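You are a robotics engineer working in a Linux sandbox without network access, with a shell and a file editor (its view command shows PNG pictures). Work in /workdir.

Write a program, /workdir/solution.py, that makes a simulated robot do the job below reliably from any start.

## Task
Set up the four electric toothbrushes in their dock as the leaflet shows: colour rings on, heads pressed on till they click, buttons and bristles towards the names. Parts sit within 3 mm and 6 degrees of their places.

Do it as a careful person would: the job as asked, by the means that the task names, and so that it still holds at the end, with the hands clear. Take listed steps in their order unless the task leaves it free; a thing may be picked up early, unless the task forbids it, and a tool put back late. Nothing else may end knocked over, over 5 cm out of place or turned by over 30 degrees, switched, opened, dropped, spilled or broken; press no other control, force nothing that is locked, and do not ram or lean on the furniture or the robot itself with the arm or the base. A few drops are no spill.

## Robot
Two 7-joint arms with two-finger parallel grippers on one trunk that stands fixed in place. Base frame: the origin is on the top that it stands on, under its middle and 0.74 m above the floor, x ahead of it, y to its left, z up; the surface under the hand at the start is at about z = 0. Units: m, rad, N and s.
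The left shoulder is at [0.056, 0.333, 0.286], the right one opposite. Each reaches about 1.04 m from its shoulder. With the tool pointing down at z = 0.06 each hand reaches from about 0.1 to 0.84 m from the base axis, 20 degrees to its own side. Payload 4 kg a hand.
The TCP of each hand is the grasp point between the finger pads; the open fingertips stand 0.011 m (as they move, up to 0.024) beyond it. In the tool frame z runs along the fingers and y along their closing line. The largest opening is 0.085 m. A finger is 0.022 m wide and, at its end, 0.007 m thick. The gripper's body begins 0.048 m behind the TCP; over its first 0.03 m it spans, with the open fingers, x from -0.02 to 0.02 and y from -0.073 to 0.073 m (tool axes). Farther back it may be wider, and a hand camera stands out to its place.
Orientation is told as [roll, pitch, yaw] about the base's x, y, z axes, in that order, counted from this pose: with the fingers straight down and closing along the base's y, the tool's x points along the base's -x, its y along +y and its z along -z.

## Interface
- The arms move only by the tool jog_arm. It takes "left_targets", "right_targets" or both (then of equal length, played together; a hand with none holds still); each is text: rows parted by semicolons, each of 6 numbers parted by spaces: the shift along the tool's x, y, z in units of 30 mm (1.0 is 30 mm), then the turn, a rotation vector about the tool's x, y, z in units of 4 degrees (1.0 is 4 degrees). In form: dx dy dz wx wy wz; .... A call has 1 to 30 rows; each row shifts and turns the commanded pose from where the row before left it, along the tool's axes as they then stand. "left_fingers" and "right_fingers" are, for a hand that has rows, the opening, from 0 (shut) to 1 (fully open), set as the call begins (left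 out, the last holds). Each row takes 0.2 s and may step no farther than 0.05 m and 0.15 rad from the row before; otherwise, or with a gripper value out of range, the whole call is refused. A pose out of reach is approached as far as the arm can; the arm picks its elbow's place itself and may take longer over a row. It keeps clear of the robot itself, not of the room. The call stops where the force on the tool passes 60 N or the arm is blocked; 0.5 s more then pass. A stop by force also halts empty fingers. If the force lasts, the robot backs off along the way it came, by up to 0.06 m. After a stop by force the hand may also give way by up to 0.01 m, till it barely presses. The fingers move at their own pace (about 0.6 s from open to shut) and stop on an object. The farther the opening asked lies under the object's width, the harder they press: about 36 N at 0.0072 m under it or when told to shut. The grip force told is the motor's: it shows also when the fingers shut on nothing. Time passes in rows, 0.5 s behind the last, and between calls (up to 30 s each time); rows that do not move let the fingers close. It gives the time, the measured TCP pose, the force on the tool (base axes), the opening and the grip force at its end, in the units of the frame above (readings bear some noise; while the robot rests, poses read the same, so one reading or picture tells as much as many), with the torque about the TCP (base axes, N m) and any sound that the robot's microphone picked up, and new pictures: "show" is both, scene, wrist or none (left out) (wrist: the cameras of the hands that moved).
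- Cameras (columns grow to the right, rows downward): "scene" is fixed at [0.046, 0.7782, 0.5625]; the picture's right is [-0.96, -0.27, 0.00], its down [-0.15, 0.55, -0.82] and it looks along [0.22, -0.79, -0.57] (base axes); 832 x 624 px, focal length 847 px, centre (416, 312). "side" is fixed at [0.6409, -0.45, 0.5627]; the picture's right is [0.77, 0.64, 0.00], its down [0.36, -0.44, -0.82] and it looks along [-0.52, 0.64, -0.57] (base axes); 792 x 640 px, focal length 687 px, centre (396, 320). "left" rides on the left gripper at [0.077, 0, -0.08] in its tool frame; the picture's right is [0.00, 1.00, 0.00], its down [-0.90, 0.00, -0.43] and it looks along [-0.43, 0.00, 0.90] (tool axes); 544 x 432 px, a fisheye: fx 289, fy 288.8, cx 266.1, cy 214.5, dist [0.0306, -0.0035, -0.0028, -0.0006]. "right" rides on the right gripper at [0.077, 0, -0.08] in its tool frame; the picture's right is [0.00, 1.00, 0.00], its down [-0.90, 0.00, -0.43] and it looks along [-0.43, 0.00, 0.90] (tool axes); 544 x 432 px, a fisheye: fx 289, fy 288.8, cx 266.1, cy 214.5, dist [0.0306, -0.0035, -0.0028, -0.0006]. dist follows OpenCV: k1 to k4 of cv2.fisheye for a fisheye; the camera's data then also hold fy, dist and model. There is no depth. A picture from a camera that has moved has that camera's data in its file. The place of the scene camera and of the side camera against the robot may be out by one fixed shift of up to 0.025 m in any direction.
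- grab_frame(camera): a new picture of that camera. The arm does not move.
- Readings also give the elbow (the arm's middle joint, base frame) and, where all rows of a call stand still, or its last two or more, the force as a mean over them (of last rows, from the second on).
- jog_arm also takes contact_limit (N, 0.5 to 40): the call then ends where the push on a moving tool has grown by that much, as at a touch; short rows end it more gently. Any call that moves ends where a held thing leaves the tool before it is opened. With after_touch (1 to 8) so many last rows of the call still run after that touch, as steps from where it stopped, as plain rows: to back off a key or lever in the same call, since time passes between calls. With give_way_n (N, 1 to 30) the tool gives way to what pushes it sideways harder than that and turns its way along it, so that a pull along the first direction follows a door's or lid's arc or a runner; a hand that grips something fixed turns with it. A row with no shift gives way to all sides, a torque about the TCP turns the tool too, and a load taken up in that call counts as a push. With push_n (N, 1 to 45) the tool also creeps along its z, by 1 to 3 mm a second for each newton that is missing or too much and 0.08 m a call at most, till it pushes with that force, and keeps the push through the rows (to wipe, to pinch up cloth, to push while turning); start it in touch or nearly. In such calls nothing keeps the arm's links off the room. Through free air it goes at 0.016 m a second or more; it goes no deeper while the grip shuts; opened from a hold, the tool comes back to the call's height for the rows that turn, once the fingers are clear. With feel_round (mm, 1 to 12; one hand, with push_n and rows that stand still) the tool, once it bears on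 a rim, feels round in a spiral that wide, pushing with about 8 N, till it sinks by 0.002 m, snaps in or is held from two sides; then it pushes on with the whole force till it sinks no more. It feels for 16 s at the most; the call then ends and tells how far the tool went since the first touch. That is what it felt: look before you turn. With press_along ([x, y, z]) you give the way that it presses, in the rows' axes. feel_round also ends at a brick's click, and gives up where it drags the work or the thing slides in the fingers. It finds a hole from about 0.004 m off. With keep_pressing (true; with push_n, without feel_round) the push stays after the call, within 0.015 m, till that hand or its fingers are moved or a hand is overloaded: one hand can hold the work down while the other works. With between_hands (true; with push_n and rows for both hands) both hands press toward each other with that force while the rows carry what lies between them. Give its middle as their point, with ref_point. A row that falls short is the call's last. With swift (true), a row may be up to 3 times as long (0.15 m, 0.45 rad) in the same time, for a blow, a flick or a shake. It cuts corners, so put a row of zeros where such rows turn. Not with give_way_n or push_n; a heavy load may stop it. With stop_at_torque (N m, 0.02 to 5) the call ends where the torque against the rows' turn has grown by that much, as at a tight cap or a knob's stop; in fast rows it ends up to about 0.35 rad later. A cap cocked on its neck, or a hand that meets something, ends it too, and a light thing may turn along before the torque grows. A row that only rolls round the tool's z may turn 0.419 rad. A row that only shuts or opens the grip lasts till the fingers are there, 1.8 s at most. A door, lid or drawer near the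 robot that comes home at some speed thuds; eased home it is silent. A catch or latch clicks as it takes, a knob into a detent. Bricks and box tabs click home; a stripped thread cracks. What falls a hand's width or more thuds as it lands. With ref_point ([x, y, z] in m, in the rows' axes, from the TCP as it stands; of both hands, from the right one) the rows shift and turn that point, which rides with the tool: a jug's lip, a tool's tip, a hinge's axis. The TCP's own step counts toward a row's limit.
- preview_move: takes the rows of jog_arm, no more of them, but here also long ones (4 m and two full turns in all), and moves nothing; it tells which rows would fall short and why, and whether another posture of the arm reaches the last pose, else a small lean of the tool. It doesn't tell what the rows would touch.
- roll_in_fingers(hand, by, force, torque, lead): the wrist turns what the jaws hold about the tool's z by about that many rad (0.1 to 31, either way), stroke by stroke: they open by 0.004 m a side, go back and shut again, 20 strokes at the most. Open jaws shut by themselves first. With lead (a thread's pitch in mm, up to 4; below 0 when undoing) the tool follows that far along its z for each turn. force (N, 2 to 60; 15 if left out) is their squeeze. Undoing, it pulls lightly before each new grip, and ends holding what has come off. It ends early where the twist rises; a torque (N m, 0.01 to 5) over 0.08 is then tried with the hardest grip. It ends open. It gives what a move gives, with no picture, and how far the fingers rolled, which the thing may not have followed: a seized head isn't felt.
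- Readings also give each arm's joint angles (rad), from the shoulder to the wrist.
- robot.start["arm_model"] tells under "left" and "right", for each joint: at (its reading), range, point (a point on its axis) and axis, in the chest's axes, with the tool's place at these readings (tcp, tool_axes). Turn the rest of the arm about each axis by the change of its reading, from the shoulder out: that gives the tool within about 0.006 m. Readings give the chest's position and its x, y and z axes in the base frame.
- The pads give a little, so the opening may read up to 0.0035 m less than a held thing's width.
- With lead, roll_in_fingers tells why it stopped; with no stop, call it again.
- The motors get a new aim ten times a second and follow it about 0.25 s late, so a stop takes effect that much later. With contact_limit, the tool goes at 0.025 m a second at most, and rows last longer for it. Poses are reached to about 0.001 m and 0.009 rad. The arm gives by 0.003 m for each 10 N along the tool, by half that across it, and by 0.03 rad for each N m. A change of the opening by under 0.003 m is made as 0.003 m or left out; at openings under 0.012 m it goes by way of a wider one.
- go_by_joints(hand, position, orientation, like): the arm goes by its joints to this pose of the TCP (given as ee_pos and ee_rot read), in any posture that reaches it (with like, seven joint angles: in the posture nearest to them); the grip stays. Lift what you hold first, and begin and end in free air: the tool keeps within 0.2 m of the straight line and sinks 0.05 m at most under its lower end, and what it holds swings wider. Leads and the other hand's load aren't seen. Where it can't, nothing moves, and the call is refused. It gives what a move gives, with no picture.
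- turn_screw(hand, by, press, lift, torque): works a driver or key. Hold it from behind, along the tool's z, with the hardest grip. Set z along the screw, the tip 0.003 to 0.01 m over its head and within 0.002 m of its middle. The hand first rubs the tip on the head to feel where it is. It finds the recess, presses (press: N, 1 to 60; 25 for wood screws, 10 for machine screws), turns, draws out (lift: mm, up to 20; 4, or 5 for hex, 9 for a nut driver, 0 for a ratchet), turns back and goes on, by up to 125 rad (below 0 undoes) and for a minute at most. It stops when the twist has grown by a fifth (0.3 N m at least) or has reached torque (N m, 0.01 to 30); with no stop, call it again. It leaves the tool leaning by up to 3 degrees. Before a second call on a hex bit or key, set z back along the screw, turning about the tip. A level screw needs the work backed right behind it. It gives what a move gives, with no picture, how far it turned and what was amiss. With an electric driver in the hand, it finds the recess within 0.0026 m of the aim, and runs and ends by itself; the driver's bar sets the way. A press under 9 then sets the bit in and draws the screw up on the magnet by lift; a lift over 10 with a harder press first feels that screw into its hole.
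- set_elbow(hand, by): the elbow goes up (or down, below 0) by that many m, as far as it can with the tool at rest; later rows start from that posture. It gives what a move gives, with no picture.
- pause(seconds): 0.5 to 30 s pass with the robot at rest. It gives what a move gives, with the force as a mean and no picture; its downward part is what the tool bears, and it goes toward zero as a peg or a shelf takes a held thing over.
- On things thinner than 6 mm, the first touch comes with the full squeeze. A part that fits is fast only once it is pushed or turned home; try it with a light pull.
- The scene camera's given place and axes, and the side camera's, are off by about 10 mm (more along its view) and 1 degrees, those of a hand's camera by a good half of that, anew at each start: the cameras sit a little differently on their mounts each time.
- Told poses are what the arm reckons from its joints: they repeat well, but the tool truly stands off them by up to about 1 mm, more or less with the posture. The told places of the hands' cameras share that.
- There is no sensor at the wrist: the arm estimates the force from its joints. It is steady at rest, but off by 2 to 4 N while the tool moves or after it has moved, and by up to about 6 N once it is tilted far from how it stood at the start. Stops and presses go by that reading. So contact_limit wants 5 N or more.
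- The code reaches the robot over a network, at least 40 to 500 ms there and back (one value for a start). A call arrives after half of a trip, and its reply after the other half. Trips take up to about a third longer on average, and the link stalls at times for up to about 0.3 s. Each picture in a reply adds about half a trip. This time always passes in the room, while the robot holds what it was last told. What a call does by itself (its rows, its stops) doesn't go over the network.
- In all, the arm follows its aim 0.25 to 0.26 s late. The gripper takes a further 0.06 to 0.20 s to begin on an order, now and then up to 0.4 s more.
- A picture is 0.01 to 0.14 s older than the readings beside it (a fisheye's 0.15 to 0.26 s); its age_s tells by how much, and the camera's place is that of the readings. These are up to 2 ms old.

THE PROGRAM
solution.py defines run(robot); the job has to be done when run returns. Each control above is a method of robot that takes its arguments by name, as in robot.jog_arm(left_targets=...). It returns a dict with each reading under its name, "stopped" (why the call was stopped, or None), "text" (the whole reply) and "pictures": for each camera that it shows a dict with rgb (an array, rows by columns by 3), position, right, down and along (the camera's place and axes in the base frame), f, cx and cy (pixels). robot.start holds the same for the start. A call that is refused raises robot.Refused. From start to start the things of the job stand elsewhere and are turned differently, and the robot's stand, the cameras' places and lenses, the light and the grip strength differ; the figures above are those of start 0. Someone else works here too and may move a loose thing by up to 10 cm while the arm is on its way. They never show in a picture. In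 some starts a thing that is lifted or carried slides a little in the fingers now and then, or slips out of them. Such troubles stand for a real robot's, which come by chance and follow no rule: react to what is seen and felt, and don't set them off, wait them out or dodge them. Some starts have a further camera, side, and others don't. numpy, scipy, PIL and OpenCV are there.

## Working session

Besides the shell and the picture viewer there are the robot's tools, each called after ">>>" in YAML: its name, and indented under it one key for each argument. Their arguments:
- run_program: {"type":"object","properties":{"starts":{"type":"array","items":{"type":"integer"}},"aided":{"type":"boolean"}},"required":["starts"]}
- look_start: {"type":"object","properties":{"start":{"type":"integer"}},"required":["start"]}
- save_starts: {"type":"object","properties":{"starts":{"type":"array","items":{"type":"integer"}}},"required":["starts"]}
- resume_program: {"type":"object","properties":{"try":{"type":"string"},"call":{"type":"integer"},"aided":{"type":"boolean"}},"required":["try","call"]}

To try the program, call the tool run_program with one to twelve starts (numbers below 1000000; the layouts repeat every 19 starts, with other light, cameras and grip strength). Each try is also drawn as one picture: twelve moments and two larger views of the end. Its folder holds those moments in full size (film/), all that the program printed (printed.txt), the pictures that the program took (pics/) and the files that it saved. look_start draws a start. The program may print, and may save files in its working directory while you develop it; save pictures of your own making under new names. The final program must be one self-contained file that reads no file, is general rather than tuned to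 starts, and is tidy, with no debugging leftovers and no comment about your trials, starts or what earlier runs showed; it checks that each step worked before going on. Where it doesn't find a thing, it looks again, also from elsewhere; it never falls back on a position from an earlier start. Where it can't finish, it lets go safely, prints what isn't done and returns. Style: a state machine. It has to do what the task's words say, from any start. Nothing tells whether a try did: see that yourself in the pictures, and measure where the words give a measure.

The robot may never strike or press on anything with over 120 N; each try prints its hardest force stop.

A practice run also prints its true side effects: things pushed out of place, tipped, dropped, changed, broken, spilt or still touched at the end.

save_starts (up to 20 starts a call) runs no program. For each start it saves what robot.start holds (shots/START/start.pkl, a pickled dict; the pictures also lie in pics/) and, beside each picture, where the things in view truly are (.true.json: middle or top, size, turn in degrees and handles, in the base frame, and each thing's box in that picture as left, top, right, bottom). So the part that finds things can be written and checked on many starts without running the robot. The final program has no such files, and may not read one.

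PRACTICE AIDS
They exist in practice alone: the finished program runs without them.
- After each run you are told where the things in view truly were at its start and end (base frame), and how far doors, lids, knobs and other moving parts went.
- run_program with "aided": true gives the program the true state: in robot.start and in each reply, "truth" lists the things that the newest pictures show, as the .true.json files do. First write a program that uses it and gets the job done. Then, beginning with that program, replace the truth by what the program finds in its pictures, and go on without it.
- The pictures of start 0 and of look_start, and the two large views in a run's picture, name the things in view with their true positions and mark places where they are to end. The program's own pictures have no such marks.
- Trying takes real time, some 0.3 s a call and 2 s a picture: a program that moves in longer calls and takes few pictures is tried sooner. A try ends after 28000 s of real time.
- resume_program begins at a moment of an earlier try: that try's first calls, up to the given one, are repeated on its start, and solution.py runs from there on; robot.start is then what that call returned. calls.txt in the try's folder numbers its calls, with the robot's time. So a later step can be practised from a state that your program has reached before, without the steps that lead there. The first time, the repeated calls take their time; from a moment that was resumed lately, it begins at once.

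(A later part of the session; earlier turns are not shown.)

>>> run_program:
  starts: [161,162,163,164,165,166,167,168,169,170,171,172]
  aided: false

```text
start 161: the program ran to its end; ended at 1141 s after 424 calls; force stops 0; side effects: none; picture: runs/060_start161/film.png
truly, at the start (base frame, m): toothbrush dock middle [0.318, -0.093, 0.017], turned 30.0 degrees; black toothbrush handle middle [0.114, 0.137, 0.085], turned -86.0 degrees; red brush ring middle [0.163, -0.258, 0.004], turned 88.0 degrees; white toothbrush handle middle [0.328, 0.15, 0.085], turned -119.0 degrees; purple brush ring middle [0.224, 0.109, 0.004], turned 168.0 degrees; pink toothbrush handle middle [0.107, 0.082, 0.085], turned -26.0 degrees; yellow brush ring middle [0.4, -0.225, 0.004], turned 132.0 degrees; green toothbrush handle middle [0.224, 0.205, 0.085], turned -106.0 degrees; blue brush ring middle [0.352, -0.308, 0.004], turned -89.0 degrees; fresh brush head middle [0.288, -0.241, 0.05], turned -89.0 degrees; fresh brush head middle [0.289, -0.281, 0.05], turned -89.0 degrees; fresh brush head middle [0.289, -0.321, 0.05], turned -89.0 degrees; fresh brush head middle [0.29, -0.361, 0.05], turned -89.0 degrees; snake plant middle [0.645, -0.59, 0.25], turned -90.0 degrees; leaflet middle [0.582, -0.132, 0.133], turned -86.0 degrees; tenth socket switch middle [0.809, -0.485, 0.287], turned to 7.0 degrees (shut -7.0, open 7.0)
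truly, at the end (base frame, m): toothbrush dock middle [0.318, -0.093, 0.017], turned 30.0 degrees; black toothbrush handle middle [0.237, -0.132, 0.105], turned 29.0 degrees; red brush ring middle [0.236, -0.132, 0.164], turned 104.0 degrees; white toothbrush handle middle [0.288, -0.101, 0.105], turned 31.0 degrees; purple brush ring middle [0.288, -0.102, 0.164], turned -87.0 degrees; pink toothbrush handle middle [0.34, -0.071, 0.105], turned 30.0 degrees; yellow brush ring middle [0.341, -0.071, 0.164], turned 133.0 degrees; green toothbrush handle middle [0.392, -0.041, 0.105], turned 30.0 degrees; blue brush ring middle [0.392, -0.041, 0.164], turned -75.0 degrees; fresh brush head middle [0.238, -0.133, 0.206], turned 30.0 degrees; fresh brush head middle [0.393, -0.043, 0.206], turned 31.0 degrees; fresh brush head middle [0.289, -0.103, 0.207], turned 31.0 degrees; fresh brush head middle [0.341, -0.073, 0.207], turned 30.0 degrees
truly, parts that move: tenth socket switch turns from -7 (shut) to 7 (open) degrees: 7 at the start, 7 to 7 on the way, 7 at the end; ninth socket switch turns from -7 (shut) to 7 (open) degrees: -7 at the start, -7 to -7 on the way, -7 at the end
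Trouble in CARRY: stopped (right hand): the held thing left the tool; the commanded pose is now the measured one
All four toothbrushes are set up.

start 162: the program ran to its end; ended at 742 s after 379 calls; force stops 0; side effects: none; picture: runs/060_start162/film.png
truly, at the start (base frame, m): toothbrush dock middle [0.208, 0.109, 0.017], turned -88.0 degrees; black toothbrush handle middle [0.299, 0.362, 0.085], turned -45.0 degrees; red brush ring middle [0.056, 0.175, 0.004], turned -2.0 degrees; white toothbrush handle middle [0.255, 0.288, 0.085], turned -83.0 degrees; purple brush ring middle [0.305, 0.156, 0.004], turned -179.0 degrees; pink toothbrush handle middle [0.153, 0.313, 0.085], turned -69.0 degrees; yellow brush ring middle [0.104, -0.033, 0.004], turned 176.0 degrees; green toothbrush handle middle [0.135, 0.397, 0.085], turned -112.0 degrees; blue brush ring middle [0.111, 0.102, 0.004], turned 69.0 degrees; fresh brush head middle [0.258, -0.068, 0.05], turned -98.0 degrees; fresh brush head middle [0.252, -0.107, 0.05], turned -98.0 degrees; fresh brush head middle [0.247, -0.147, 0.05], turned -98.0 degrees; fresh brush head middle [0.241, -0.186, 0.05], turned -98.0 degrees; leaflet middle [0.486, 0.12, 0.133], turned -78.0 degrees; brush head holder middle [0.252, -0.127, 0.014], turned -98.0 degrees
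truly, at the end (base frame, m): toothbrush dock middle [0.208, 0.109, 0.017], turned -88.0 degrees; black toothbrush handle middle [0.212, 0.199, 0.105], turned -89.0 degrees; red brush ring middle [0.212, 0.2, 0.164], turned 1.0 degrees; white toothbrush handle middle [0.215, 0.139, 0.105], turned -89.0 degrees; purple brush ring middle [0.216, 0.139, 0.164], turned -177.0 degrees; pink toothbrush handle middle [0.217, 0.079, 0.105], turned -88.0 degrees; yellow brush ring middle [0.217, 0.079, 0.164], turned 118.0 degrees; green toothbrush handle middle [0.219, 0.02, 0.105], turned -86.0 degrees; blue brush ring middle [0.219, 0.02, 0.164], turned 11.0 degrees; fresh brush head middle [0.217, 0.019, 0.207], turned -88.0 degrees; fresh brush head middle [0.215, 0.079, 0.207], turned -88.0 degrees; fresh brush head middle [0.213, 0.139, 0.207], turned -88.0 degrees; fresh brush head middle [0.21, 0.199, 0.207], turned -89.0 degrees
All four toothbrushes are set up.

start 163: the program ran to its end; ended at 842 s after 408 calls; force stops 0; side effects: none; picture: runs/060_start163/film.png
truly, at the start (base frame, m): toothbrush dock middle [0.216, 0.009, 0.017], turned 136.0 degrees; black toothbrush handle middle [0.076, 0.214, 0.085], turned -106.0 degrees; red brush ring middle [0.07, -0.182, 0.004], turned 9.0 degrees; white toothbrush handle middle [0.282, 0.181, 0.085], turned -136.0 degrees; purple brush ring middle [0.295, -0.149, 0.004], turned -130.0 degrees; pink toothbrush handle middle [0.198, 0.206, 0.085], turned -65.0 degrees; yellow brush ring middle [0.297, -0.401, 0.004], turned 67.0 degrees; green toothbrush handle middle [0.276, 0.257, 0.085], turned -108.0 degrees; blue brush ring middle [0.321, -0.339, 0.004], turned -176.0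 degrees; fresh brush head middle [0.201, -0.157, 0.05], turned -95.0 degrees; fresh brush head middle [0.198, -0.197, 0.05], turned -95.0 degrees; fresh brush head middle [0.195, -0.237, 0.05], turned -95.0 degrees; fresh brush head middle [0.191, -0.277, 0.05], turned -95.0 degrees; snake plant middle [0.595, -0.54, 0.25], turned -90.0 degrees; leaflet middle [0.49, 0.077, 0.133], turned -91.0 degrees; brush head holder middle [0.198, -0.217, 0.014], turned -95.0 degrees
truly, at the end (base frame, m): toothbrush dock middle [0.216, 0.009, 0.017], turned 136.0 degrees; black toothbrush handle middle [0.275, -0.059, 0.105], turned 134.0 degrees; red brush ring middle [0.275, -0.058, 0.164], turned -20.0 degrees; white toothbrush handle middle [0.232, -0.018, 0.105], turned 136.0 degrees; purple brush ring middle [0.232, -0.018, 0.164], turned -132.0 degrees; pink toothbrush handle middle [0.189, 0.025, 0.105], turned 135.0 degrees; yellow brush ring middle [0.189, 0.025, 0.164], turned -173.0 degrees; green toothbrush handle middle [0.146, 0.066, 0.105], turned 134.0 degrees; blue brush ring middle [0.147, 0.066, 0.164], turned 50.0 degrees; fresh brush head middle [0.277, -0.057, 0.206], turned 136.0 degrees; fresh brush head middle [0.233, -0.016, 0.208], turned 136.0 degrees; fresh brush head middle [0.19, 0.026, 0.207], turned 135.0 degrees; fresh brush head middle [0.148, 0.067, 0.207], turned 135.0 degrees
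All four toothbrushes are set up.

start 164: the program ran to its end; ended at 711 s after 340 calls; force stops 0; side effects: none; picture: runs/060_start164/film.png
truly, at the start (base frame, m): toothbrush dock middle [0.377, -0.141, 0.017], turned 125.0 degrees; black toothbrush handle middle [0.159, 0.051, 0.085], turned -32.0 degrees; red brush ring middle [0.294, -0.238, 0.004], turned -66.0 degrees; white toothbrush handle middle [0.232, -0.048, 0.085], turned -92.0 degrees; purple brush ring middle [0.201, -0.097, 0.004], turned 84.0 degrees; pink toothbrush handle middle [0.174, -0.161, 0.085], turned 7.0 degrees; yellow brush ring middle [0.198, -0.307, 0.004], turned -37.0 degrees; green toothbrush handle middle [0.111, -0.039, 0.085], turned -27.0 degrees; blue brush ring middle [0.574, -0.304, 0.004], turned 88.0 degrees; fresh brush head middle [0.356, -0.412, 0.05], turned -15.0 degrees; fresh brush head middle [0.395, -0.423, 0.05], turned -15.0 degrees; fresh brush head middle [0.433, -0.433, 0.05], turned -15.0 degrees; fresh brush head middle [0.472, -0.444, 0.05], turned -15.0 degrees; leaflet middle [0.55, -0.043, 0.133], turned -44.0 degrees; brush head holder middle [0.415, -0.426, 0.014], turned -15.0 degrees; ninth socket switch middle [0.964, -0.104, 0.287], turned to -7.0 degrees (shut -7.0, open 7.0)
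truly, at the end (base frame, m): toothbrush dock middle [0.377, -0.141, 0.017], turned 125.0 degrees; black toothbrush handle middle [0.421, -0.219, 0.105], turned 124.0 degrees; red brush ring middle [0.421, -0.219, 0.164], turned -59.0 degrees; white toothbrush handle middle [0.388, -0.17, 0.105], turned 124.0 degrees; purple brush ring middle [0.388, -0.17, 0.164], turned 90.0 degrees; pink toothbrush handle middle [0.352, -0.121, 0.105], turned 123.0 degrees; yellow brush ring middle [0.352, -0.121, 0.164], turned -17.0 degrees; green toothbrush handle middle [0.318, -0.071, 0.105], turned 125.0 degrees; blue brush ring middle [0.319, -0.071, 0.164], turned 137.0 degrees; fresh brush head middle [0.32, -0.07, 0.206], turned 127.0 degrees; fresh brush head middle [0.39, -0.169, 0.207], turned 126.0 degrees; fresh brush head middle [0.423, -0.218, 0.207], turned 126.0 degrees; fresh brush head middle [0.354, -0.12, 0.206], turned 125.0 degrees
truly, parts that move: ninth socket switch turns from -7 (shut) to 7 (open) degrees: -7 at the start, -7 to -7 on the way, -7 at the end
All four toothbrushes are set up.

start 165: the program ran to its end; ended at 1424 s after 592 calls; force stops 0; side effects: none; picture: runs/060_start165/film.png
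truly, at the start (base frame, m): toothbrush dock middle [0.221, 0.035, 0.017], turned 91.0 degrees; black toothbrush handle middle [0.064, 0.175, 0.085], turned -100.0 degrees; red brush ring middle [0.291, -0.185, 0.004], turned -151.0 degrees; white toothbrush handle middle [0.203, 0.226, 0.085], turned -111.0 degrees; purple brush ring middle [0.135, 0.02, 0.004], turned 147.0 degrees; pink toothbrush handle middle [0.08, 0.227, 0.085], turned -46.0 degrees; yellow brush ring middle [0.202, -0.183, 0.004], turned -136.0 degrees; green toothbrush handle middle [0.193, 0.287, 0.085], turned -125.0 degrees; blue brush ring middle [0.328, 0.031, 0.004], turned -119.0 degrees; fresh brush head middle [0.089, -0.076, 0.05], turned -99.0 degrees; fresh brush head middle [0.083, -0.115, 0.05], turned -99.0 degrees; fresh brush head middle [0.077, -0.155, 0.05], turned -99.0 degrees; fresh brush head middle [0.071, -0.194, 0.05], turned -99.0 degrees; leaflet middle [0.502, 0.087, 0.133], turned -98.0 degrees; ninth socket switch middle [0.709, -0.355, 0.287], turned to -7.0 degrees (shut -7.0, open 7.0); tenth socket switch middle [0.709, -0.385, 0.287], turned to 7.0 degrees (shut -7.0, open 7.0)
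truly, at the end (base frame, m): toothbrush dock middle [0.221, 0.035, 0.017], turned 91.0 degrees; black toothbrush handle middle [0.214, -0.055, 0.105], turned 91.0 degrees; red brush ring middle [0.215, -0.055, 0.164], turned -140.0 degrees; white toothbrush handle middle [0.214, 0.005, 0.105], turned 92.0 degrees; purple brush ring middle [0.215, 0.005, 0.164], turned -152.0 degrees; pink toothbrush handle middle [0.212, 0.065, 0.105], turned 90.0 degrees; yellow brush ring middle [0.213, 0.065, 0.164], turned -119.0 degrees; green toothbrush handle middle [0.212, 0.125, 0.105], turned 91.0 degrees; blue brush ring middle [0.212, 0.125, 0.164], turned -99.0 degrees; fresh brush head middle [0.216, -0.055, 0.207], turned 92.0 degrees; fresh brush head middle [0.214, 0.065, 0.207], turned 92.0 degrees; fresh brush head middle [0.216, 0.005, 0.206], turned 91.0 degrees; fresh brush head middle [0.214, 0.125, 0.206], turned 91.0 degrees
truly, parts that move: ninth socket switch turns from -7 (shut) to 7 (open) degrees: -7 at the start, -7 to -7 on the way, -7 at the end; tenth socket switch turns from -7 (shut) to 7 (open) degrees: 7 at the start, 7 to 7 on the way, 7 at the end
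Trouble in GRASP: stopped in row 6 (right hand): the held thing left the tool; the commanded pose is now the measured one
Trouble in CARRY: stopped (right hand): the held thing left the tool; the commanded pose is now the measured one
Trouble in GRASP: something is not where it was
Trouble in GRASP: something is not where it was
All four toothbrushes are set up.

start 166: the program ran to its end; ended at 1871 s after 679 calls; force stops 0; side effects: none; picture: runs/060_start166/film.png
truly, at the start (base frame, m): toothbrush dock middle [0.385, -0.272, 0.017], turned -57.0 degrees; black toothbrush handle middle [0.096, -0.209, 0.085], turned 2.0 degrees; red brush ring middle [0.247, -0.288, 0.004], turned -66.0 degrees; white toothbrush handle middle [0.259, -0.116, 0.085], turned -35.0 degrees; purple brush ring middle [0.357, -0.61, 0.004], turned 80.0 degrees; pink toothbrush handle middle [0.167, -0.324, 0.085], turned -3.0 degrees; yellow brush ring middle [0.644, -0.382, 0.004], turned 154.0 degrees; green toothbrush handle middle [0.165, -0.182, 0.085], turned -67.0 degrees; blue brush ring middle [0.297, -0.375, 0.004], turned 79.0 degrees; fresh brush head middle [0.485, -0.448, 0.05], turned -57.0 degrees; fresh brush head middle [0.507, -0.481, 0.05], turned -57.0 degrees; fresh brush head middle [0.529, -0.515, 0.05], turned -57.0 degrees; fresh brush head middle [0.551, -0.548, 0.05], turned -57.0 degrees; leaflet middle [0.633, -0.101, 0.133], turned -58.0 degrees; brush head holder middle [0.52, -0.497, 0.014], turned -57.0 degrees
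truly, at the end (base frame, m): toothbrush dock middle [0.383, -0.27, 0.017], turned -57.0 degrees; black toothbrush handle middle [0.341, -0.19, 0.105], turned -57.0 degrees; red brush ring middle [0.194, -0.08, 0.004], turned -8.0 degrees; white toothbrush handle middle [0.374, -0.24, 0.105], turned -57.0 degrees; purple brush ring middle [0.374, -0.241, 0.164], turned 159.0 degrees; pink toothbrush handle middle [0.406, -0.291, 0.105], turned -58.0 degrees; yellow brush ring middle [0.406, -0.292, 0.164], turned -146.0 degrees; green toothbrush handle middle [0.439, -0.341, 0.105], turned -58.0 degrees; blue brush ring middle [0.44, -0.341, 0.164], turned 22.0 degrees; fresh brush head middle [0.486, -0.448, 0.05], turned -57.0 degrees; fresh brush head middle [0.372, -0.241, 0.206], turned -58.0 degrees; fresh brush head middle [0.404, -0.292, 0.207], turned -59.0 degrees; fresh brush head middle [0.439, -0.342, 0.207], turned -56.0 degrees
truly, parts that move: tenth socket switch turns from -7 (shut) to 7 (open) degrees: 7 at the start, 7 to 7 on the way, 7 at the end
Trouble in CARRY: stopped (left hand): the held thing left the tool; the commanded pose is now the measured one
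Trouble in SWEEP: the red ring is not plain to see
Trouble in GRASP: something is not where it was
Not done: red ring, head of the black brush

start 167: the program ran to its end; ended at 973 s after 422 calls; force stops 0; side effects: none; picture: runs/060_start167/film.png
truly, at the start (base frame, m): toothbrush dock middle [0.222, 0.042, 0.017], turned -112.0 degrees; black toothbrush handle middle [0.241, 0.328, 0.085], turned -68.0 degrees; red brush ring middle [0.132, -0.137, 0.004], turned -132.0 degrees; white toothbrush handle middle [0.375, 0.25, 0.085], turned -105.0 degrees; purple brush ring middle [0.381, -0.08, 0.004], turned -118.0 degrees; pink toothbrush handle middle [0.202, 0.267, 0.085], turned -68.0 degrees; yellow brush ring middle [0.212, -0.313, 0.004], turned 92.0 degrees; green toothbrush handle middle [0.303, 0.301, 0.085], turned -94.0 degrees; blue brush ring middle [0.384, -0.204, 0.004], turned -169.0 degrees; fresh brush head middle [0.263, -0.139, 0.05], turned -102.0 degrees; fresh brush head middle [0.255, -0.179, 0.05], turned -102.0 degrees; fresh brush head middle [0.247, -0.218, 0.05], turned -102.0 degrees; fresh brush head middle [0.239, -0.257, 0.05], turned -102.0 degrees; leaflet middle [0.551, 0.076, 0.133], turned -88.0 degrees; snake plant middle [0.645, -0.49, 0.25], turned -90.0 degrees; brush head holder middle [0.253, -0.199, 0.014], turned -102.0 degrees
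truly, at the end (base frame, m): toothbrush dock middle [0.222, 0.042, 0.017], turned -112.0 degrees; black toothbrush handle middle [0.262, 0.122, 0.105], turned -113.0 degrees; red brush ring middle [0.263, 0.122, 0.164], turned -139.0 degrees; white toothbrush handle middle [0.241, 0.066, 0.105], turned -112.0 degrees; purple brush ring middle [0.241, 0.066, 0.164], turned -125.0 degrees; pink toothbrush handle middle [0.218, 0.011, 0.105], turned -110.0 degrees; yellow brush ring middle [0.219, 0.011, 0.164], turned 50.0 degrees; green toothbrush handle middle [0.197, -0.045, 0.105], turned -111.0 degrees; blue brush ring middle [0.197, -0.045, 0.164], turned -177.0 degrees; fresh brush head middle [0.261, 0.123, 0.207], turned -113.0 degrees; fresh brush head middle [0.239, 0.067, 0.207], turned -111.0 degrees; fresh brush head middle [0.216, 0.011, 0.207], turned -113.0 degrees; fresh brush head middle [0.195, -0.044, 0.207], turned -112.0 degrees
truly, parts that move: tenth socket switch turns from -7 (shut) to 7 (open) degrees: 7 at the start, 7 to 7 on the way, 7 at the end
Trouble in GRASP: stopped in row 4 (right hand): the held thing left the tool; the commanded pose is now the measured one
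Trouble in GRASP: stopped in row 4 (left hand): the held thing left the tool; the commanded pose is now the measured one
All four toothbrushes are set up.

start 168: the program ran to its end; ended at 1010 s after 430 calls; force stops 0; side effects: none; picture: runs/060_start168/film.png
truly, at the start (base frame, m): toothbrush dock middle [0.18, 0.026, 0.017], turned -89.0 degrees; black toothbrush handle middle [0.217, 0.387, 0.085], turned -59.0 degrees; red brush ring middle [0.028, -0.102, 0.004], turned -79.0 degrees; white toothbrush handle middle [0.276, 0.266, 0.085], turned -115.0 degrees; purple brush ring middle [0.182, -0.208, 0.004], turned 132.0 degrees; pink toothbrush handle middle [0.14, 0.277, 0.085], turned -33.0 degrees; yellow brush ring middle [0.315, 0.183, 0.004], turned -157.0 degrees; green toothbrush handle middle [0.424, 0.338, 0.085], turned -94.0 degrees; blue brush ring middle [0.262, -0.228, 0.004], turned -16.0 degrees; fresh brush head middle [0.277, -0.05, 0.05], turned -86.0 degrees; fresh brush head middle [0.28, -0.09, 0.05], turned -86.0 degrees; fresh brush head middle [0.283, -0.129, 0.05], turned -86.0 degrees; fresh brush head middle [0.286, -0.169, 0.05], turned -86.0 degrees; leaflet middle [0.519, 0.058, 0.133], turned -107.0 degrees; brush head holder middle [0.284, -0.109, 0.014], turned -86.0 degrees; ninth socket switch middle [0.809, -0.305, 0.287], turned to -7.0 degrees (shut -7.0, open 7.0)
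truly, at the end (base frame, m): toothbrush dock middle [0.18, 0.026, 0.017], turned -89.0 degrees; black toothbrush handle middle [0.186, 0.116, 0.105], turned -88.0 degrees; red brush ring middle [0.186, 0.116, 0.164], turned -108.0 degrees; white toothbrush handle middle [0.187, 0.057, 0.105], turned -87.0 degrees; purple brush ring middle [0.187, 0.057, 0.164], turned -90.0 degrees; pink toothbrush handle middle [0.189, -0.004, 0.105], turned -89.0 degrees; yellow brush ring middle [0.189, -0.004, 0.164], turned 159.0 degrees; green toothbrush handle middle [0.19, -0.063, 0.105], turned -91.0 degrees; blue brush ring middle [0.19, -0.063, 0.164], turned -13.0 degrees; fresh brush head middle [0.185, 0.057, 0.207], turned -89.0 degrees; fresh brush head middle [0.187, -0.004, 0.207], turned -89.0 degrees; fresh brush head middle [0.184, 0.116, 0.207], turned -90.0 degrees; fresh brush head middle [0.188, -0.064, 0.206], turned -90.0 degrees
truly, parts that move: ninth socket switch turns from -7 (shut) to 7 (open) degrees: -7 at the start, -7 to -7 on the way, -7 at the end
Trouble in GRASP: stopped in row 4 (right hand): the held thing left the tool; the commanded pose is now the measured one
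All four toothbrushes are set up.

start 169: the program ran to its end; ended at 853 s after 376 calls; force stops 0; side effects: none; picture: runs/060_start169/film.png
truly, at the start (base frame, m): toothbrush dock middle [0.277, -0.238, 0.017], turned 99.0 degrees; black toothbrush handle middle [0.073, -0.204, 0.085], turned 4.0 degrees; red brush ring middle [0.227, -0.398, 0.004], turned -15.0 degrees; white toothbrush handle middle [0.227, -0.04, 0.085], turned -35.0 degrees; purple brush ring middle [0.564, -0.253, 0.004], turned -81.0 degrees; pink toothbrush handle middle [0.09, -0.084, 0.085], turned 26.0 degrees; yellow brush ring middle [0.585, -0.376, 0.004], turned -106.0 degrees; green toothbrush handle middle [0.151, -0.128, 0.085], turned -75.0 degrees; blue brush ring middle [0.341, -0.521, 0.004], turned -126.0 degrees; fresh brush head middle [0.429, -0.331, 0.05], turned -46.0 degrees; fresh brush head middle [0.456, -0.36, 0.05], turned -46.0 degrees; fresh brush head middle [0.484, -0.389, 0.05], turned -46.0 degrees; fresh brush head middle [0.512, -0.418, 0.05], turned -46.0 degrees; leaflet middle [0.461, 0.076, 0.133], turned -43.0 degrees; brush head holder middle [0.472, -0.373, 0.014], turned -46.0 degrees; ninth socket switch middle [0.964, -0.104, 0.287], turned to -7.0 degrees (shut -7.0, open 7.0)
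truly, at the end (base frame, m): toothbrush dock middle [0.277, -0.238, 0.017], turned 99.0 degrees; black toothbrush handle middle [0.283, -0.328, 0.105], turned 96.0 degrees; red brush ring middle [0.283, -0.328, 0.164], turned -6.0 degrees; white toothbrush handle middle [0.274, -0.269, 0.105], turned 98.0 degrees; purple brush ring middle [0.274, -0.269, 0.164], turned 16.0 degrees; pink toothbrush handle middle [0.265, -0.209, 0.105], turned 99.0 degrees; yellow brush ring middle [0.265, -0.209, 0.164], turned -129.0 degrees; green toothbrush handle middle [0.256, -0.15, 0.105], turned 97.0 degrees; blue brush ring middle [0.256, -0.15, 0.164], turned -45.0 degrees; fresh brush head middle [0.285, -0.327, 0.206], turned 100.0 degrees; fresh brush head middle [0.276, -0.269, 0.207], turned 98.0 degrees; fresh brush head middle [0.267, -0.208, 0.207], turned 97.0 degrees; fresh brush head middle [0.258, -0.149, 0.207], turned 98.0 degrees
truly, parts that move: ninth socket switch turns from -7 (shut) to 7 (open) degrees: -7 at the start, -7 to -7 on the way, -7 at the end
All four toothbrushes are set up.

start 170: the program ran to its end; ended at 1723 s after 694 calls; force stops 0; side effects: none; picture: runs/060_start170/film.png
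truly, at the start (base frame, m): toothbrush dock middle [0.363, -0.236, 0.017], turned 13.0 degrees; black toothbrush handle middle [0.1, -0.142, 0.085], turned -34.0 degrees; red brush ring middle [0.549, -0.304, 0.004], turned 19.0 degrees; white toothbrush handle middle [0.184, -0.12, 0.085], turned -88.0 degrees; purple brush ring middle [0.375, -0.584, 0.004], turned -91.0 degrees; pink toothbrush handle middle [0.258, -0.096, 0.085], turned -24.0 degrees; yellow brush ring middle [0.614, -0.574, 0.004], turned -12.0 degrees; green toothbrush handle middle [0.135, -0.057, 0.085], turned -43.0 degrees; blue brush ring middle [0.517, -0.63, 0.004], turned 74.0 degrees; fresh brush head middle [0.466, -0.368, 0.05], turned -59.0 degrees; fresh brush head middle [0.486, -0.402, 0.05], turned -59.0 degrees; fresh brush head middle [0.507, -0.437, 0.05], turned -59.0 degrees; fresh brush head middle [0.527, -0.471, 0.05], turned -59.0 degrees; brush head holder middle [0.498, -0.418, 0.014], turned -59.0 degrees; leaflet middle [0.614, -0.05, 0.133], turned -39.0 degrees
truly, at the end (base frame, m): toothbrush dock middle [0.363, -0.236, 0.017], turned 13.0 degrees; black toothbrush handle middle [0.274, -0.248, 0.105], turned 14.0 degrees; red brush ring middle [0.274, -0.248, 0.164], turned -40.0 degrees; white toothbrush handle middle [0.331, -0.235, 0.105], turned 14.0 degrees; purple brush ring middle [0.331, -0.236, 0.164], turned -33.0 degrees; pink toothbrush handle middle [0.39, -0.222, 0.105], turned 14.0 degrees; yellow brush ring middle [0.39, -0.222, 0.164], turned 34.0 degrees; green toothbrush handle middle [0.449, -0.21, 0.105], turned 12.0 degrees; blue brush ring middle [0.448, -0.21, 0.164], turned -129.0 degrees; fresh brush head middle [0.332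, -0.237, 0.207], turned 14.0 degrees; fresh brush head middle [0.449, -0.211, 0.206], turned 13.0 degrees; fresh brush head middle [0.274, -0.25, 0.208], turned 13.0 degrees; fresh brush head middle [0.39, -0.224, 0.206], turned 11.0 degrees
truly, parts that move: ninth socket switch turns from -7 (shut) to 7 (open) degrees: -7 at the start, -7 to -7 on the way, -7 at the end
Trouble in CARRY: stopped (left hand): the held thing left the tool; the commanded pose is now the measured one
Trouble in CARRY: stopped (right hand): the held thing left the tool; the commanded pose is now the measured one
Trouble in INSERT: the blue ring does not go in
Trouble in INSERT: the place for the blue ring is not where it was
Trouble in CARRY: the blue ring cannot be put down as it is held
Trouble in GRASP: the blue ring is not as it was
Trouble in INSERT: stopped in row 3 (right hand): the held thing left the tool; the commanded pose is now the measured one
All four toothbrushes are set up.

start 171: the program ran to its end; ended at 886 s after 423 calls; force stops 0; side effects: none; picture: runs/060_start171/film.png
truly, at the start (base frame, m): toothbrush dock middle [0.289, 0.225, 0.017], turned -171.0 degrees; black toothbrush handle middle [0.152, 0.419, 0.085], turned -41.0 degrees; red brush ring middle [0.183, -0.172, 0.004], turned 162.0 degrees; white toothbrush handle middle [0.328, 0.351, 0.085], turned -123.0 degrees; purple brush ring middle [0.242, 0.081, 0.004], turned 161.0 degrees; pink toothbrush handle middle [0.151, 0.335, 0.085], turned -19.0 degrees; yellow brush ring middle [0.298, -0.219, 0.004], turned 1.0 degrees; green toothbrush handle middle [0.38, 0.344, 0.085], turned -80.0 degrees; blue brush ring middle [0.303, 0.082, 0.004], turned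 50.0 degrees; fresh brush head middle [0.197, 0.012, 0.05], turned -81.0 degrees; fresh brush head middle [0.203, -0.028, 0.05], turned -81.0 degrees; fresh brush head middle [0.209, -0.067, 0.05], turned -81.0 degrees; fresh brush head middle [0.215, -0.107, 0.05], turned -81.0 degrees; brush head holder middle [0.208, -0.047, 0.014], turned -81.0 degrees; leaflet middle [0.594, 0.145, 0.133], turned -91.0 degrees
truly, at the end (base frame, m): toothbrush dock middle [0.289, 0.225, 0.017], turned -171.0 degrees; black toothbrush handle middle [0.379, 0.231, 0.105], turned -171.0 degrees; red brush ring middle [0.379, 0.231, 0.164], turned -127.0 degrees; white toothbrush handle middle [0.321, 0.222, 0.105], turned -169.0 degrees; purple brush ring middle [0.321, 0.222, 0.164], turned -142.0 degrees; pink toothbrush handle middle [0.261, 0.212, 0.105], turned -170.0 degrees; yellow brush ring middle [0.261, 0.212, 0.164], turned -80.0 degrees; green toothbrush handle middle [0.202, 0.202, 0.105], turned -169.0 degrees; blue brush ring middle [0.202, 0.203, 0.164], turned 43.0 degrees; fresh brush head middle [0.32, 0.224, 0.207], turned -171.0 degrees; fresh brush head middle [0.202, 0.204, 0.208], turned -171.0 degrees; fresh brush head middle [0.261, 0.214, 0.207], turned -171.0 degrees; fresh brush head middle [0.379, 0.233, 0.207], turned -171.0 degrees
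All four toothbrushes are set up.

start 172: the program ran to its end; ended at 850 s after 358 calls; force stops 0; side effects: none; picture: runs/060_start172/film.png
truly, at the start (base frame, m): toothbrush dock middle [0.18, 0.149, 0.017], turned -171.0 degrees; black toothbrush handle middle [0.122, 0.25, 0.085], turned -93.0 degrees; red brush ring middle [0.352, -0.232, 0.004], turned 35.0 degrees; white toothbrush handle middle [0.279, 0.266, 0.085], turned -104.0 degrees; purple brush ring middle [0.163, -0.034, 0.004], turned 107.0 degrees; pink toothbrush handle middle [0.206, 0.303, 0.085], turned -52.0 degrees; yellow brush ring middle [0.151, -0.298, 0.004], turned 59.0 degrees; green toothbrush handle middle [0.188, 0.407, 0.085], turned -72.0 degrees; blue brush ring middle [0.171, 0.004, 0.004], turned -53.0 degrees; fresh brush head middle [0.226, -0.08, 0.05], turned -84.0 degrees; fresh brush head middle [0.231, -0.12, 0.05], turned -84.0 degrees; fresh brush head middle [0.235, -0.16, 0.05], turned -84.0 degrees; fresh brush head middle [0.239, -0.2, 0.05], turned -84.0 degrees; leaflet middle [0.534, 0.027, 0.133], turned -72.0 degrees; snake plant middle [0.645, -0.44, 0.25], turned -90.0 degrees; ninth socket switch middle [0.809, -0.305, 0.287], turned to -7.0 degrees (shut -7.0, open 7.0)
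truly, at the end (base frame, m): toothbrush dock middle [0.18, 0.149, 0.017], turned -171.0 degrees; black toothbrush handle middle [0.269, 0.154, 0.105], turned -171.0 degrees; red brush ring middle [0.27, 0.155, 0.164], turned -151.0 degrees; white toothbrush handle middle [0.211, 0.146, 0.105], turned -171.0 degrees; purple brush ring middle [0.211, 0.146, 0.164], turned -139.0 degrees; pink toothbrush handle middle [0.152, 0.137, 0.105], turned -171.0 degrees; yellow brush ring middle [0.151, 0.137, 0.164], turned 23.0 degrees; green toothbrush handle middle [0.092, 0.128, 0.105], turned -171.0 degrees; blue brush ring middle [0.092, 0.127, 0.164], turned -57.0 degrees; fresh brush head middle [0.091, 0.129, 0.207], turned -172.0 degrees; fresh brush head middle [0.211, 0.148, 0.207], turned -171.0 degrees; fresh brush head middle [0.151, 0.139, 0.206], turned -172.0 degrees; fresh brush head middle [0.269, 0.156, 0.207], turned -172.0 degrees
truly, parts that move: ninth socket switch turns from -7 (shut) to 7 (open) degrees: -7 at the start, -7 to -7 on the way, -7 at the end; tenth socket switch turns from -7 (shut) to 7 (open) degrees: 7 at the start, 7 to 7 on the way, 7 at the end
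All four toothbrushes are set up.
```

View /workdir/runs/060_start166/film.png

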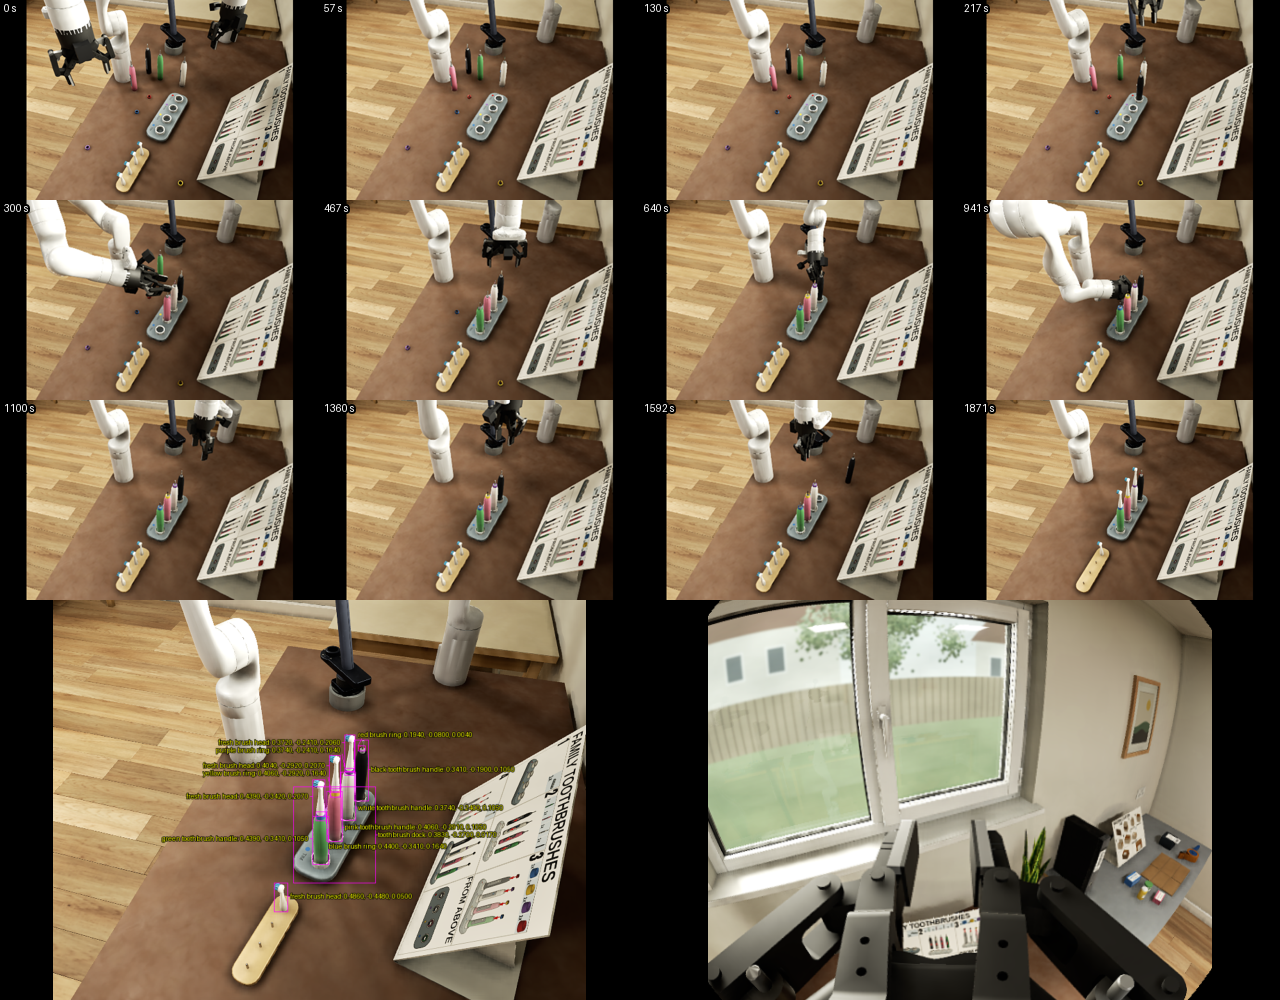

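```bash
cd /workdir; ls runs/060_start166; ls runs/060_start166/pics | wc -l; head -5 runs/060_start166/calls.txt | cut -c1-200; cat tmp/sheet.py; cat tmp/r1.py; cat tmp/p0.py
```

```text
calls.txt
film
film.png
pics
printed.txt
solution.py
424
1 1.4 s jog_arm
2 5.6 s go_by_joints
3 9.8 s go_by_joints
4 12.3 s go_by_joints
5 13.4 s jog_arm
import sys,glob,os,re
from PIL import Image, ImageDraw
run,a,b=sys.argv[1],int(sys.argv[2]),int(sys.argv[3]); cols=int(sys.argv[4]) if len(sys.argv)>4 else 6; step=int(sys.argv[5]) if len(sys.argv)>5 else 1
fs=sorted([f for f in glob.glob(f'/workdir/runs/{run}/pics/*.png') if a<=int(os.path.basename(f).split('_')[0])<=b],key=lambda f:int(os.path.basename(f).split('_')[0]))[::step]
w=1632//cols; h=w*432//544
S=Image.new('RGB',(w*cols,h*((len(fs)+cols-1)//cols)))
for i,f in enumerate(fs):
    im=Image.open(f).convert('RGB').resize((w,h),Image.LANCZOS); d=ImageDraw.Draw(im); d.rectangle((0,0,60,12),fill='black'); d.text((2,0),os.path.basename(f)[:-4],fill='yellow'); S.paste(im,(i%cols*w,i//cols*h))
S.save('sheet.png'); print(len(fs),S.size)
from p0 import *
def charted(run):
    for first in (0,12,24):
        sc,V=survey(run,first)
        if sc.chart(V): return sc
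def late(sc,run,a,b,opening=0.02):
    H={h.side:h for h in sc.hands}
    fs=sorted([f for f in glob.glob(f'/workdir/runs/{run}/pics/*.json') if re.search(r'/\d+_(left|right).json',f)],key=lambda f:int(os.path.basename(f).split('_')[0]))
    fs=fs[a:] if a<0 else [f for f in fs if a<=int(os.path.basename(f).split('_')[0])<=b]
    for f in fs:
        h=H[f.split('_')[-1][:-5]]; h.opening=opening
        v=View(dict(json.load(open(f)),rgb=np.array(Image.open(f[:-4]+'png').convert('RGB'))),h); v.file=f[:-4]+'png'
        v.arms=Space(); v.screen(Space(sc.screens)); yield v
if __name__=='__main__':
    run=sys.argv[1]; sc=charted(run)
    for p in sc.parts[:8]: p.settle(sc.goal(p))
    for v in late(sc,run,int(sys.argv[2]),int(sys.argv[3])):
        sc.measure_dock(v) if length(v.place-sc.dock[0])<0.35 else 0
        s=''
        for p in sc.parts[4:8]:
            c=sc._colours(p,v); 
            near=p.pose[0]+0.004*UP+0.0084*unit((v.place-p.pose[0])*(1,1,0)); t=v.tints(near[None])[0]
            s+=f' | {c:4.2f} d{length(v.place-p.pose[0]):.2f} h{np.degrees(np.arctan2(t[1],t[0])):4.0f} s{np.hypot(*t[:2]):.2f} l{t[2]:5.2f}'
        print(os.path.basename(v.file)[:5],s)
"""Survey pictures of any run, offline."""
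import sys,pickle,json,glob,os,re; sys.path.insert(0,'/workdir/dev')
import numpy as np, k, cv2
from k import *
from PIL import Image
START=pickle.load(open(sorted(glob.glob('/workdir/shots/*/start.pkl'))[0],'rb'))
class R:
    start=dict(START,pictures={})
    class Refused(Exception): pass
def survey(run,first=0,count=12):
    H={s:Hand(R,s) for s in('left','right')}
    fs=sorted([f for f in glob.glob(f'/workdir/runs/{run}/pics/*.json') if re.search(r'/\d+_(left|right).json',f) and not os.path.basename(f).startswith('000')],key=lambda f:int(os.path.basename(f).split('_')[0]))[first:first+count]
    sc=Scene(list(H.values())); V=[]
    for f in fs:
        h=H[f.split('_')[-1][:-5]]; h.opening=0.0852
        v=View(dict(json.load(open(f)),rgb=np.array(Image.open(f[:-4]+'png').convert('RGB'))),h); v.file=f[:-4]+'png'
        v.arms=Space()
        for g in H.values():
            for l in g.chain.links(g.rest)[:2]: v.arms.add_capsule(*l)
        v.screen(Space(v.arms,sc.screens)); V.append(v)
    return sc,V
def top(im): return (np.clip(im,0,1)*255).astype(np.uint8)[::-1,::-1]
def pp(p): return None if p is None else (p[0][:2].round(3).tolist(),round(math.degrees(yaw_of(p[1]))))
if __name__=='__main__':
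    sc,V=survey(sys.argv[1])
    for h in sc.hands: sight_fingers([v for v in V if v.hand is h])
    print('dock',pp(find_dock(V,None,True)),'leaflet',pp(find_leaflet(V,None)),'holder',pp(find_holder(V,None)))
    print([pp(p) for p in find_slabs(V,'wood',HOLDER_HALF,HOLDER_TOP)],[pp(p) for p in find_slabs(V,'white',DOCK_HALF,DOCK_TOP)])
    ims=[v.rgb[::2,::2] for v in V]
    Image.fromarray(np.vstack([np.hstack(ims[i:i+4]) for i in (0,4,8)])).save('v1.png')
    Image.fromarray(np.hstack([top(top_view(V,c,z)[0]) for c,z in(('table',0),('wood',HOLDER_TOP),('white',DOCK_TOP))])).save('v2.png')
```

```bash
cd /workdir/tmp; cat ../src/d_view.py; ls ../runs/060_start166/pics | sed 's/.json//;s/.png//' | uniq | sort -n | tr '\n' ' '; cat ../runs/060_start166/printed.txt
```

```text
# ---------------------------------------------------------------- pictures

# Each colour as its hue, the leeway in hue (both in degrees), and its ranges of saturation and lightness.
COLOURS = {
    "table": (-38, 15, 0.19, 0.65, -1.4, 1.0),
    "white": (0, 999, -1, 0.19, 0.10, 9),
    "black": (0, 999, -1, 0.24, -9, -0.1),
    "pink": (20, 18, 0.16, 9, -0.6, 9),
    "green": (-138, 28, 0.22, 9, -1.0, 9),
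    "red": (-10, 14, 0.48, 9, -1.4, 0.7),
    "purple": (50, 20, 0.24, 9, -1.0, 0.9),
    "yellow": (-77, 17, 0.36, 9, -0.9, 1.0),
    "blue": (120, 26, 0.16, 9, -1.0, 0.75),
    "bristle": (162, 26, 0.12, 9, -0.9, 9),
}
# Weights under which the change in tint from a handle's body to its grey panel sums to more than 1.
PANEL_STEPS = {"black": (0, 0, 2.4), "white": (0, 0, -5.9), "pink": (-7.8, -2.9, 0), "green": (5.3, 4.8, 0)}
TABLE_TINT = np.array([0.27, -0.21, 0.0])


def ramp(value, width):
    return np.clip(0.5 + value / width, 0, 1)


def likeness(tints, colour):
    """How well each tint matches the colour, from 0 to 1."""
    hue, leeway, palest, fullest, darkest, lightest = COLOURS[colour]
    red, blue, light = np.moveaxis(tints, -1, 0)
    saturation = np.hypot(red, blue)
    off = np.abs(np.degrees(wrap(np.arctan2(blue, red) - math.radians(hue))))
    return (ramp(leeway - off, 8) * ramp(saturation - palest, 0.08) * ramp(fullest - saturation, 0.08)
            * ramp(light - darkest, 0.3) * ramp(lightest - light, 0.3))


class View:
    """One picture of a hand's camera, with the place that it was taken from."""

    def __init__(self, picture, hand):
        self.hand = hand
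        self.rgb = np.asarray(picture["rgb"])
        self.opening = hand.opening
        self.focal = np.array([picture["f"], picture.get("fy", picture["f"])])
        self.centre = np.array([picture["cx"], picture["cy"]])
        self.bend = np.append(np.asarray(picture["dist"], float)[::-1], 1.0)
        axes = turn(turn_of(np.array([picture["right"], picture["down"], picture["along"]]).T @ CAMERA_AXES.T))
        self.tool = picture["position"] - axes @ CAMERA_PLACE, axes
        self.size = np.array(self.rgb.shape[1::-1])
        self.light = cv2.GaussianBlur((self.rgb / np.float32(255)) ** 2.2, (0, 0), 0.7)
        self.gripper = Space()
        for middle, half in hand_boxes(hand.opening):
            self.gripper.add_box(self.tool[0] + axes @ middle, axes, half)
        self.lattice = grid(np.arange(0.0, self.size[1], 4), np.arange(0.0, self.size[0], 4))[:, ::-1]
        self.screens = self.depth = self.tones = None

    @property
    def place(self):
        shift, spin = self.hand.mount
        return self.tool[0] + self.tool[1] @ (OPEN_TIP + shift + spin @ (CAMERA_PLACE - OPEN_TIP))

    @property
    def axes(self):
        return self.tool[1] @ self.hand.mount[1] @ CAMERA_AXES

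    def project(self, points):
        local = (points - self.place) @ self.axes
        aside = length(local[..., :2]) + 1e-12
        angle = np.minimum(np.arctan2(aside, local[..., 2]), 1.6)
        bent = angle * np.polyval(self.bend, angle ** 2)
        return self.centre + self.focal * local[..., :2] * (bent / aside)[..., None]

    def rays(self, pixels):
        flat = (pixels - self.centre) / self.focal
        angle = bent = length(flat) + 1e-12
        for _ in range(5):
            angle = bent / np.polyval(self.bend, angle ** 2)
        local = np.concatenate([flat * (np.sin(angle) / bent)[..., None], np.cos(angle)[..., None]], -1)
        return local @ self.axes.T

    def shows(self, pixels, margin):
        within = (pixels > margin).all(-1) & (pixels < self.size - 1 - margin).all(-1)
        return within & (length((pixels - self.centre) / self.focal) < 1.08)

    def on_level(self, pixels, height):
        """Where the pixels' rays meet the level plane at that height."""
        rays = self.rays(pixels)
        return self.place + rays * ((height - self.place[2]) / np.minimum(rays[..., 2:], -0.02))

    @staticmethod
    def sample(image, pixels):
        """The image's values at the pixels, zero outside of it."""
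        flat = pixels.reshape(-1, 2).astype(np.float32)
        padded = np.concatenate([flat, np.zeros((1024 - len(flat) % 1024, 2), np.float32)]).reshape(-1, 1024, 2)
        values = cv2.remap(image, padded, None, cv2.INTER_LINEAR).reshape((-1,) + image.shape[2:])
        return values[:len(flat)].reshape(pixels.shape[:-1] + image.shape[2:])

    def screen(self, space):
        """Notes what stands in the camera's way, besides its own gripper."""
        depth = Space(space, self.gripper).depth(self.place, self.rays(self.lattice))
        depth = np.where(self.shows(self.lattice, -1), np.minimum(depth, 3.0), 0).astype(np.float32)
        self.depth = cv2.erode(depth.reshape(math.ceil(self.size[1] / 4), -1), np.ones((3, 3)))
        self.screens = space
        if self.tones is None:
            self.tones = self._tones()

    def past(self, space):
        """The same picture, with more things in the camera's way."""
        view = copy.copy(self)
        view.screen(Space(self.screens, space))
        return view

    def _tones(self):
        """Red and blue against green, and lightness, with the table as the reference for the light's cast and strength.

        Highlights are bleached, and have less of the cast.
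        """
        logs = np.log(cv2.GaussianBlur(self.rgb.astype(np.float32), (0, 0), 0.7) + 8)
        tint = np.dstack([logs[..., 0] - logs[..., 1], logs[..., 2] - logs[..., 1], logs.mean(-1)])
        spots = self.on_level(self.lattice, 0.0)
        values = tint[::4, ::4].reshape(-1, 3)[self.sees(spots) & (length(spots - WORKPLACE) < 0.45)]
        brown = values[(values[:, 0] > 0.17) & (values[:, 1] < -0.1) & (np.abs(values[:, :2].sum(1)) < 0.22)]
        if len(brown) > 300:
            self.hand.table_tint = np.median(brown, 0)
        unbleached = np.where([True, True, False], np.clip(2 * (5.55 - tint[..., 2:]), 0, 1), 1)
        return (tint - unbleached * (self.hand.table_tint - TABLE_TINT)).astype(np.float32)

    def sees(self, points):
        return self.sample(self.depth, self.project(points) / 4) > length(points - self.place)

    def tints(self, points):
        return self.sample(self.tones, self.project(points))

    def bleached(self, points):
        """Whether glare leaves no colour at each point."""
        return self.sample(self.light, self.project(points)).min(-1) > 0.85

000_left 000_right 000_scene 000_side 007_right 008_right 012_right 014_right 015_right 019_right 025_left 026_left 030_left 032_left 034_left 035_left 039_left 045_right 050_right 058_left 060_left 064_left 068_left 073_left 075_left 081_left 085_left 087_left 090_left 095_left 097_left 099_left 105_left 113_right 116_right 119_right 123_right 126_right 128_right 133_right 137_right 139_right 143_right 147_right 150_right 153_right 158_right 162_right 165_right 167_right 171_right 175_right 177_right 179_right 184_right 188_right 196_left 198_left 201_left 203_left 207_left 211_left 218_left 221_left 223_left 230_right 232_right 235_right 239_right 241_right 244_right 249_right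 252_right 254_right 257_right 262_right 264_right 266_right 271_right 275_right 277_right 280_right 284_right 286_right 288_right 294_right 300_left 302_left 311_left 313_left 316_left 318_left 320_left 322_left 328_left 330_left 338_left 341_left 346_left 348_left 357_left 359_left 361_left 363_left 365_left 368_left 370_left 376_right 379_right 381_right 384_right 386_right 398_right 400_right 402_right 404_right 406_right 410_right 412_right 414_right 416_right 419_right 426_left 428_left 436_left 439_left 441_left 443_left 445_left 450_right 452_right 455_right 458_right 463_left 470_left 472_left 481_left 483_left 488_right 490_right 493_right 495_right 497_right 499_right 501_right 504_right 507_right 510_right 513_right 517_right 519_right 521_right 526_right 529_right 531_right 535_right 537_right 543_right 546_right 548_right 550_right 552_right 554_right 556_right 558_right 561_right 564_right 570_left 572_left 580_left 582_left 585_left 587_left 590_left 594_left 597_left 599_left 604_left 607_left 609_left 611_left 613_left 619_right 621_right 624_right 628_right 631_right 633_right 638_right 641_right 643_right 646_right 648_right 651_right 655_right 657_right 659_right 675_right 679_right 681_right 684_right 688_right 690_right 692_right 704_right 707_right 709_right 712_right 716_right 718_right 720_right 739_right Trouble in CARRY: stopped (left hand): the held thing left the tool; the commanded pose is now the measured one
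Trouble in SWEEP: the red ring is not plain to see
Trouble in GRASP: something is not where it was
Not done: red ring, head of the black brush
```

```bash
cd /workdir/tmp; python sheet.py 060_start166 55 114 8; sed -n 150,260p ../runs/060_start166/calls.txt | cut -c1-150 | awk '{printf "%s|", $0}' | cut -c1-5000
```

```text
15 (1632, 324)
150 394.6 s jog_arm|151 396.5 s jog_arm|152 402.8 s go_by_joints|153 404.1 s jog_arm|154 405.2 s jog_arm|155 411.2 s go_by_joints|156 415.9 s go_by_joints|157 419.1 s go_by_joints|158 421.5 s go_by_joints|159 424.7 s go_by_joints|160 426.6 s jog_arm|161 427.7 s jog_arm|162 430.6 s go_by_joints|163 431.8 s jog_arm|164 438.0 s go_by_joints|165 439.3 s jog_arm|166 440.4 s jog_arm|167 440.9 s preview_move|168 443.4 s jog_arm|169 444.6 s jog_arm|170 446.5 s jog_arm|171 447.6 s jog_arm|172 448.8 s jog_arm|173 449.9 s jog_arm|174 451.6 s jog_arm|175 454.1 s jog_arm|176 456.1 s go_by_joints|177 457.5 s jog_arm|178 458.8 s jog_arm|179 460.5 s jog_arm|180 464.4 s go_by_joints|181 465.9 s jog_arm|182 467.1 s jog_arm|183 475.8 s go_by_joints|184 476.9 s jog_arm|185 482.3 s go_by_joints|186 483.4 s jog_arm|187 489.9 s go_by_joints|188 493.0 s go_by_joints|189 495.8 s go_by_joints|190 498.5 s go_by_joints|191 500.0 s jog_arm|192 501.1 s jog_arm|193 501.6 s preview_move|194 504.1 s jog_arm|195 505.3 s jog_arm|196 507.2 s jog_arm|197 508.3 s jog_arm|198 509.4 s jog_arm|199 510.7 s jog_arm|200 512.2 s jog_arm|201 514.8 s jog_arm|202 518.6 s go_by_joints|203 519.7 s jog_arm|204 520.3 s preview_move|205 522.0 s jog_arm|206 523.3 s jog_arm|207 527.7 s jog_arm|208 528.8 s jog_arm|209 529.9 s jog_arm|210 531.8 s jog_arm|211 538.6 s go_by_joints|212 539.5 s jog_arm|213 540.6 s jog_arm|214 541.0 s preview_move|215 543.5 s jog_arm|216 544.7 s jog_arm|217 546.7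 s jog_arm|218 547.8 s jog_arm|219 549.0 s jog_arm|220 550.1 s jog_arm|221 551.6 s jog_arm|222 554.1 s jog_arm|223 557.3 s go_by_joints|224 558.4 s jog_arm|225 559.0 s preview_move|226 560.7 s jog_arm|227 562.0 s jog_arm|228 566.3 s jog_arm|229 567.6 s jog_arm|230 568.7 s jog_arm|231 570.6 s jog_arm|232 577.2 s go_by_joints|233 578.1 s jog_arm|234 579.2 s jog_arm|235 579.6 s preview_move|236 582.1 s jog_arm|237 583.2 s jog_arm|238 585.2 s jog_arm|239 586.3 s jog_arm|240 587.4 s jog_arm|241 588.8 s jog_arm|242 590.3 s jog_arm|243 592.8 s jog_arm|244 596.3 s go_by_joints|245 597.4 s jog_arm|246 598.0 s preview_move|247 599.8 s jog_arm|248 601.1 s jog_arm|249 605.4 s jog_arm|250 606.7 s jog_arm|251 607.8 s jog_arm|252 609.7 s jog_arm|253 618.1 s go_by_joints|254 620.6 s go_by_joints|255 624.1 s go_by_joints|256 627.7 s go_by_joints|257 629.2 s jog_arm|258 630.3 s jog_arm|259 630.7 s preview_move|260 633.1 s jog_arm|
```

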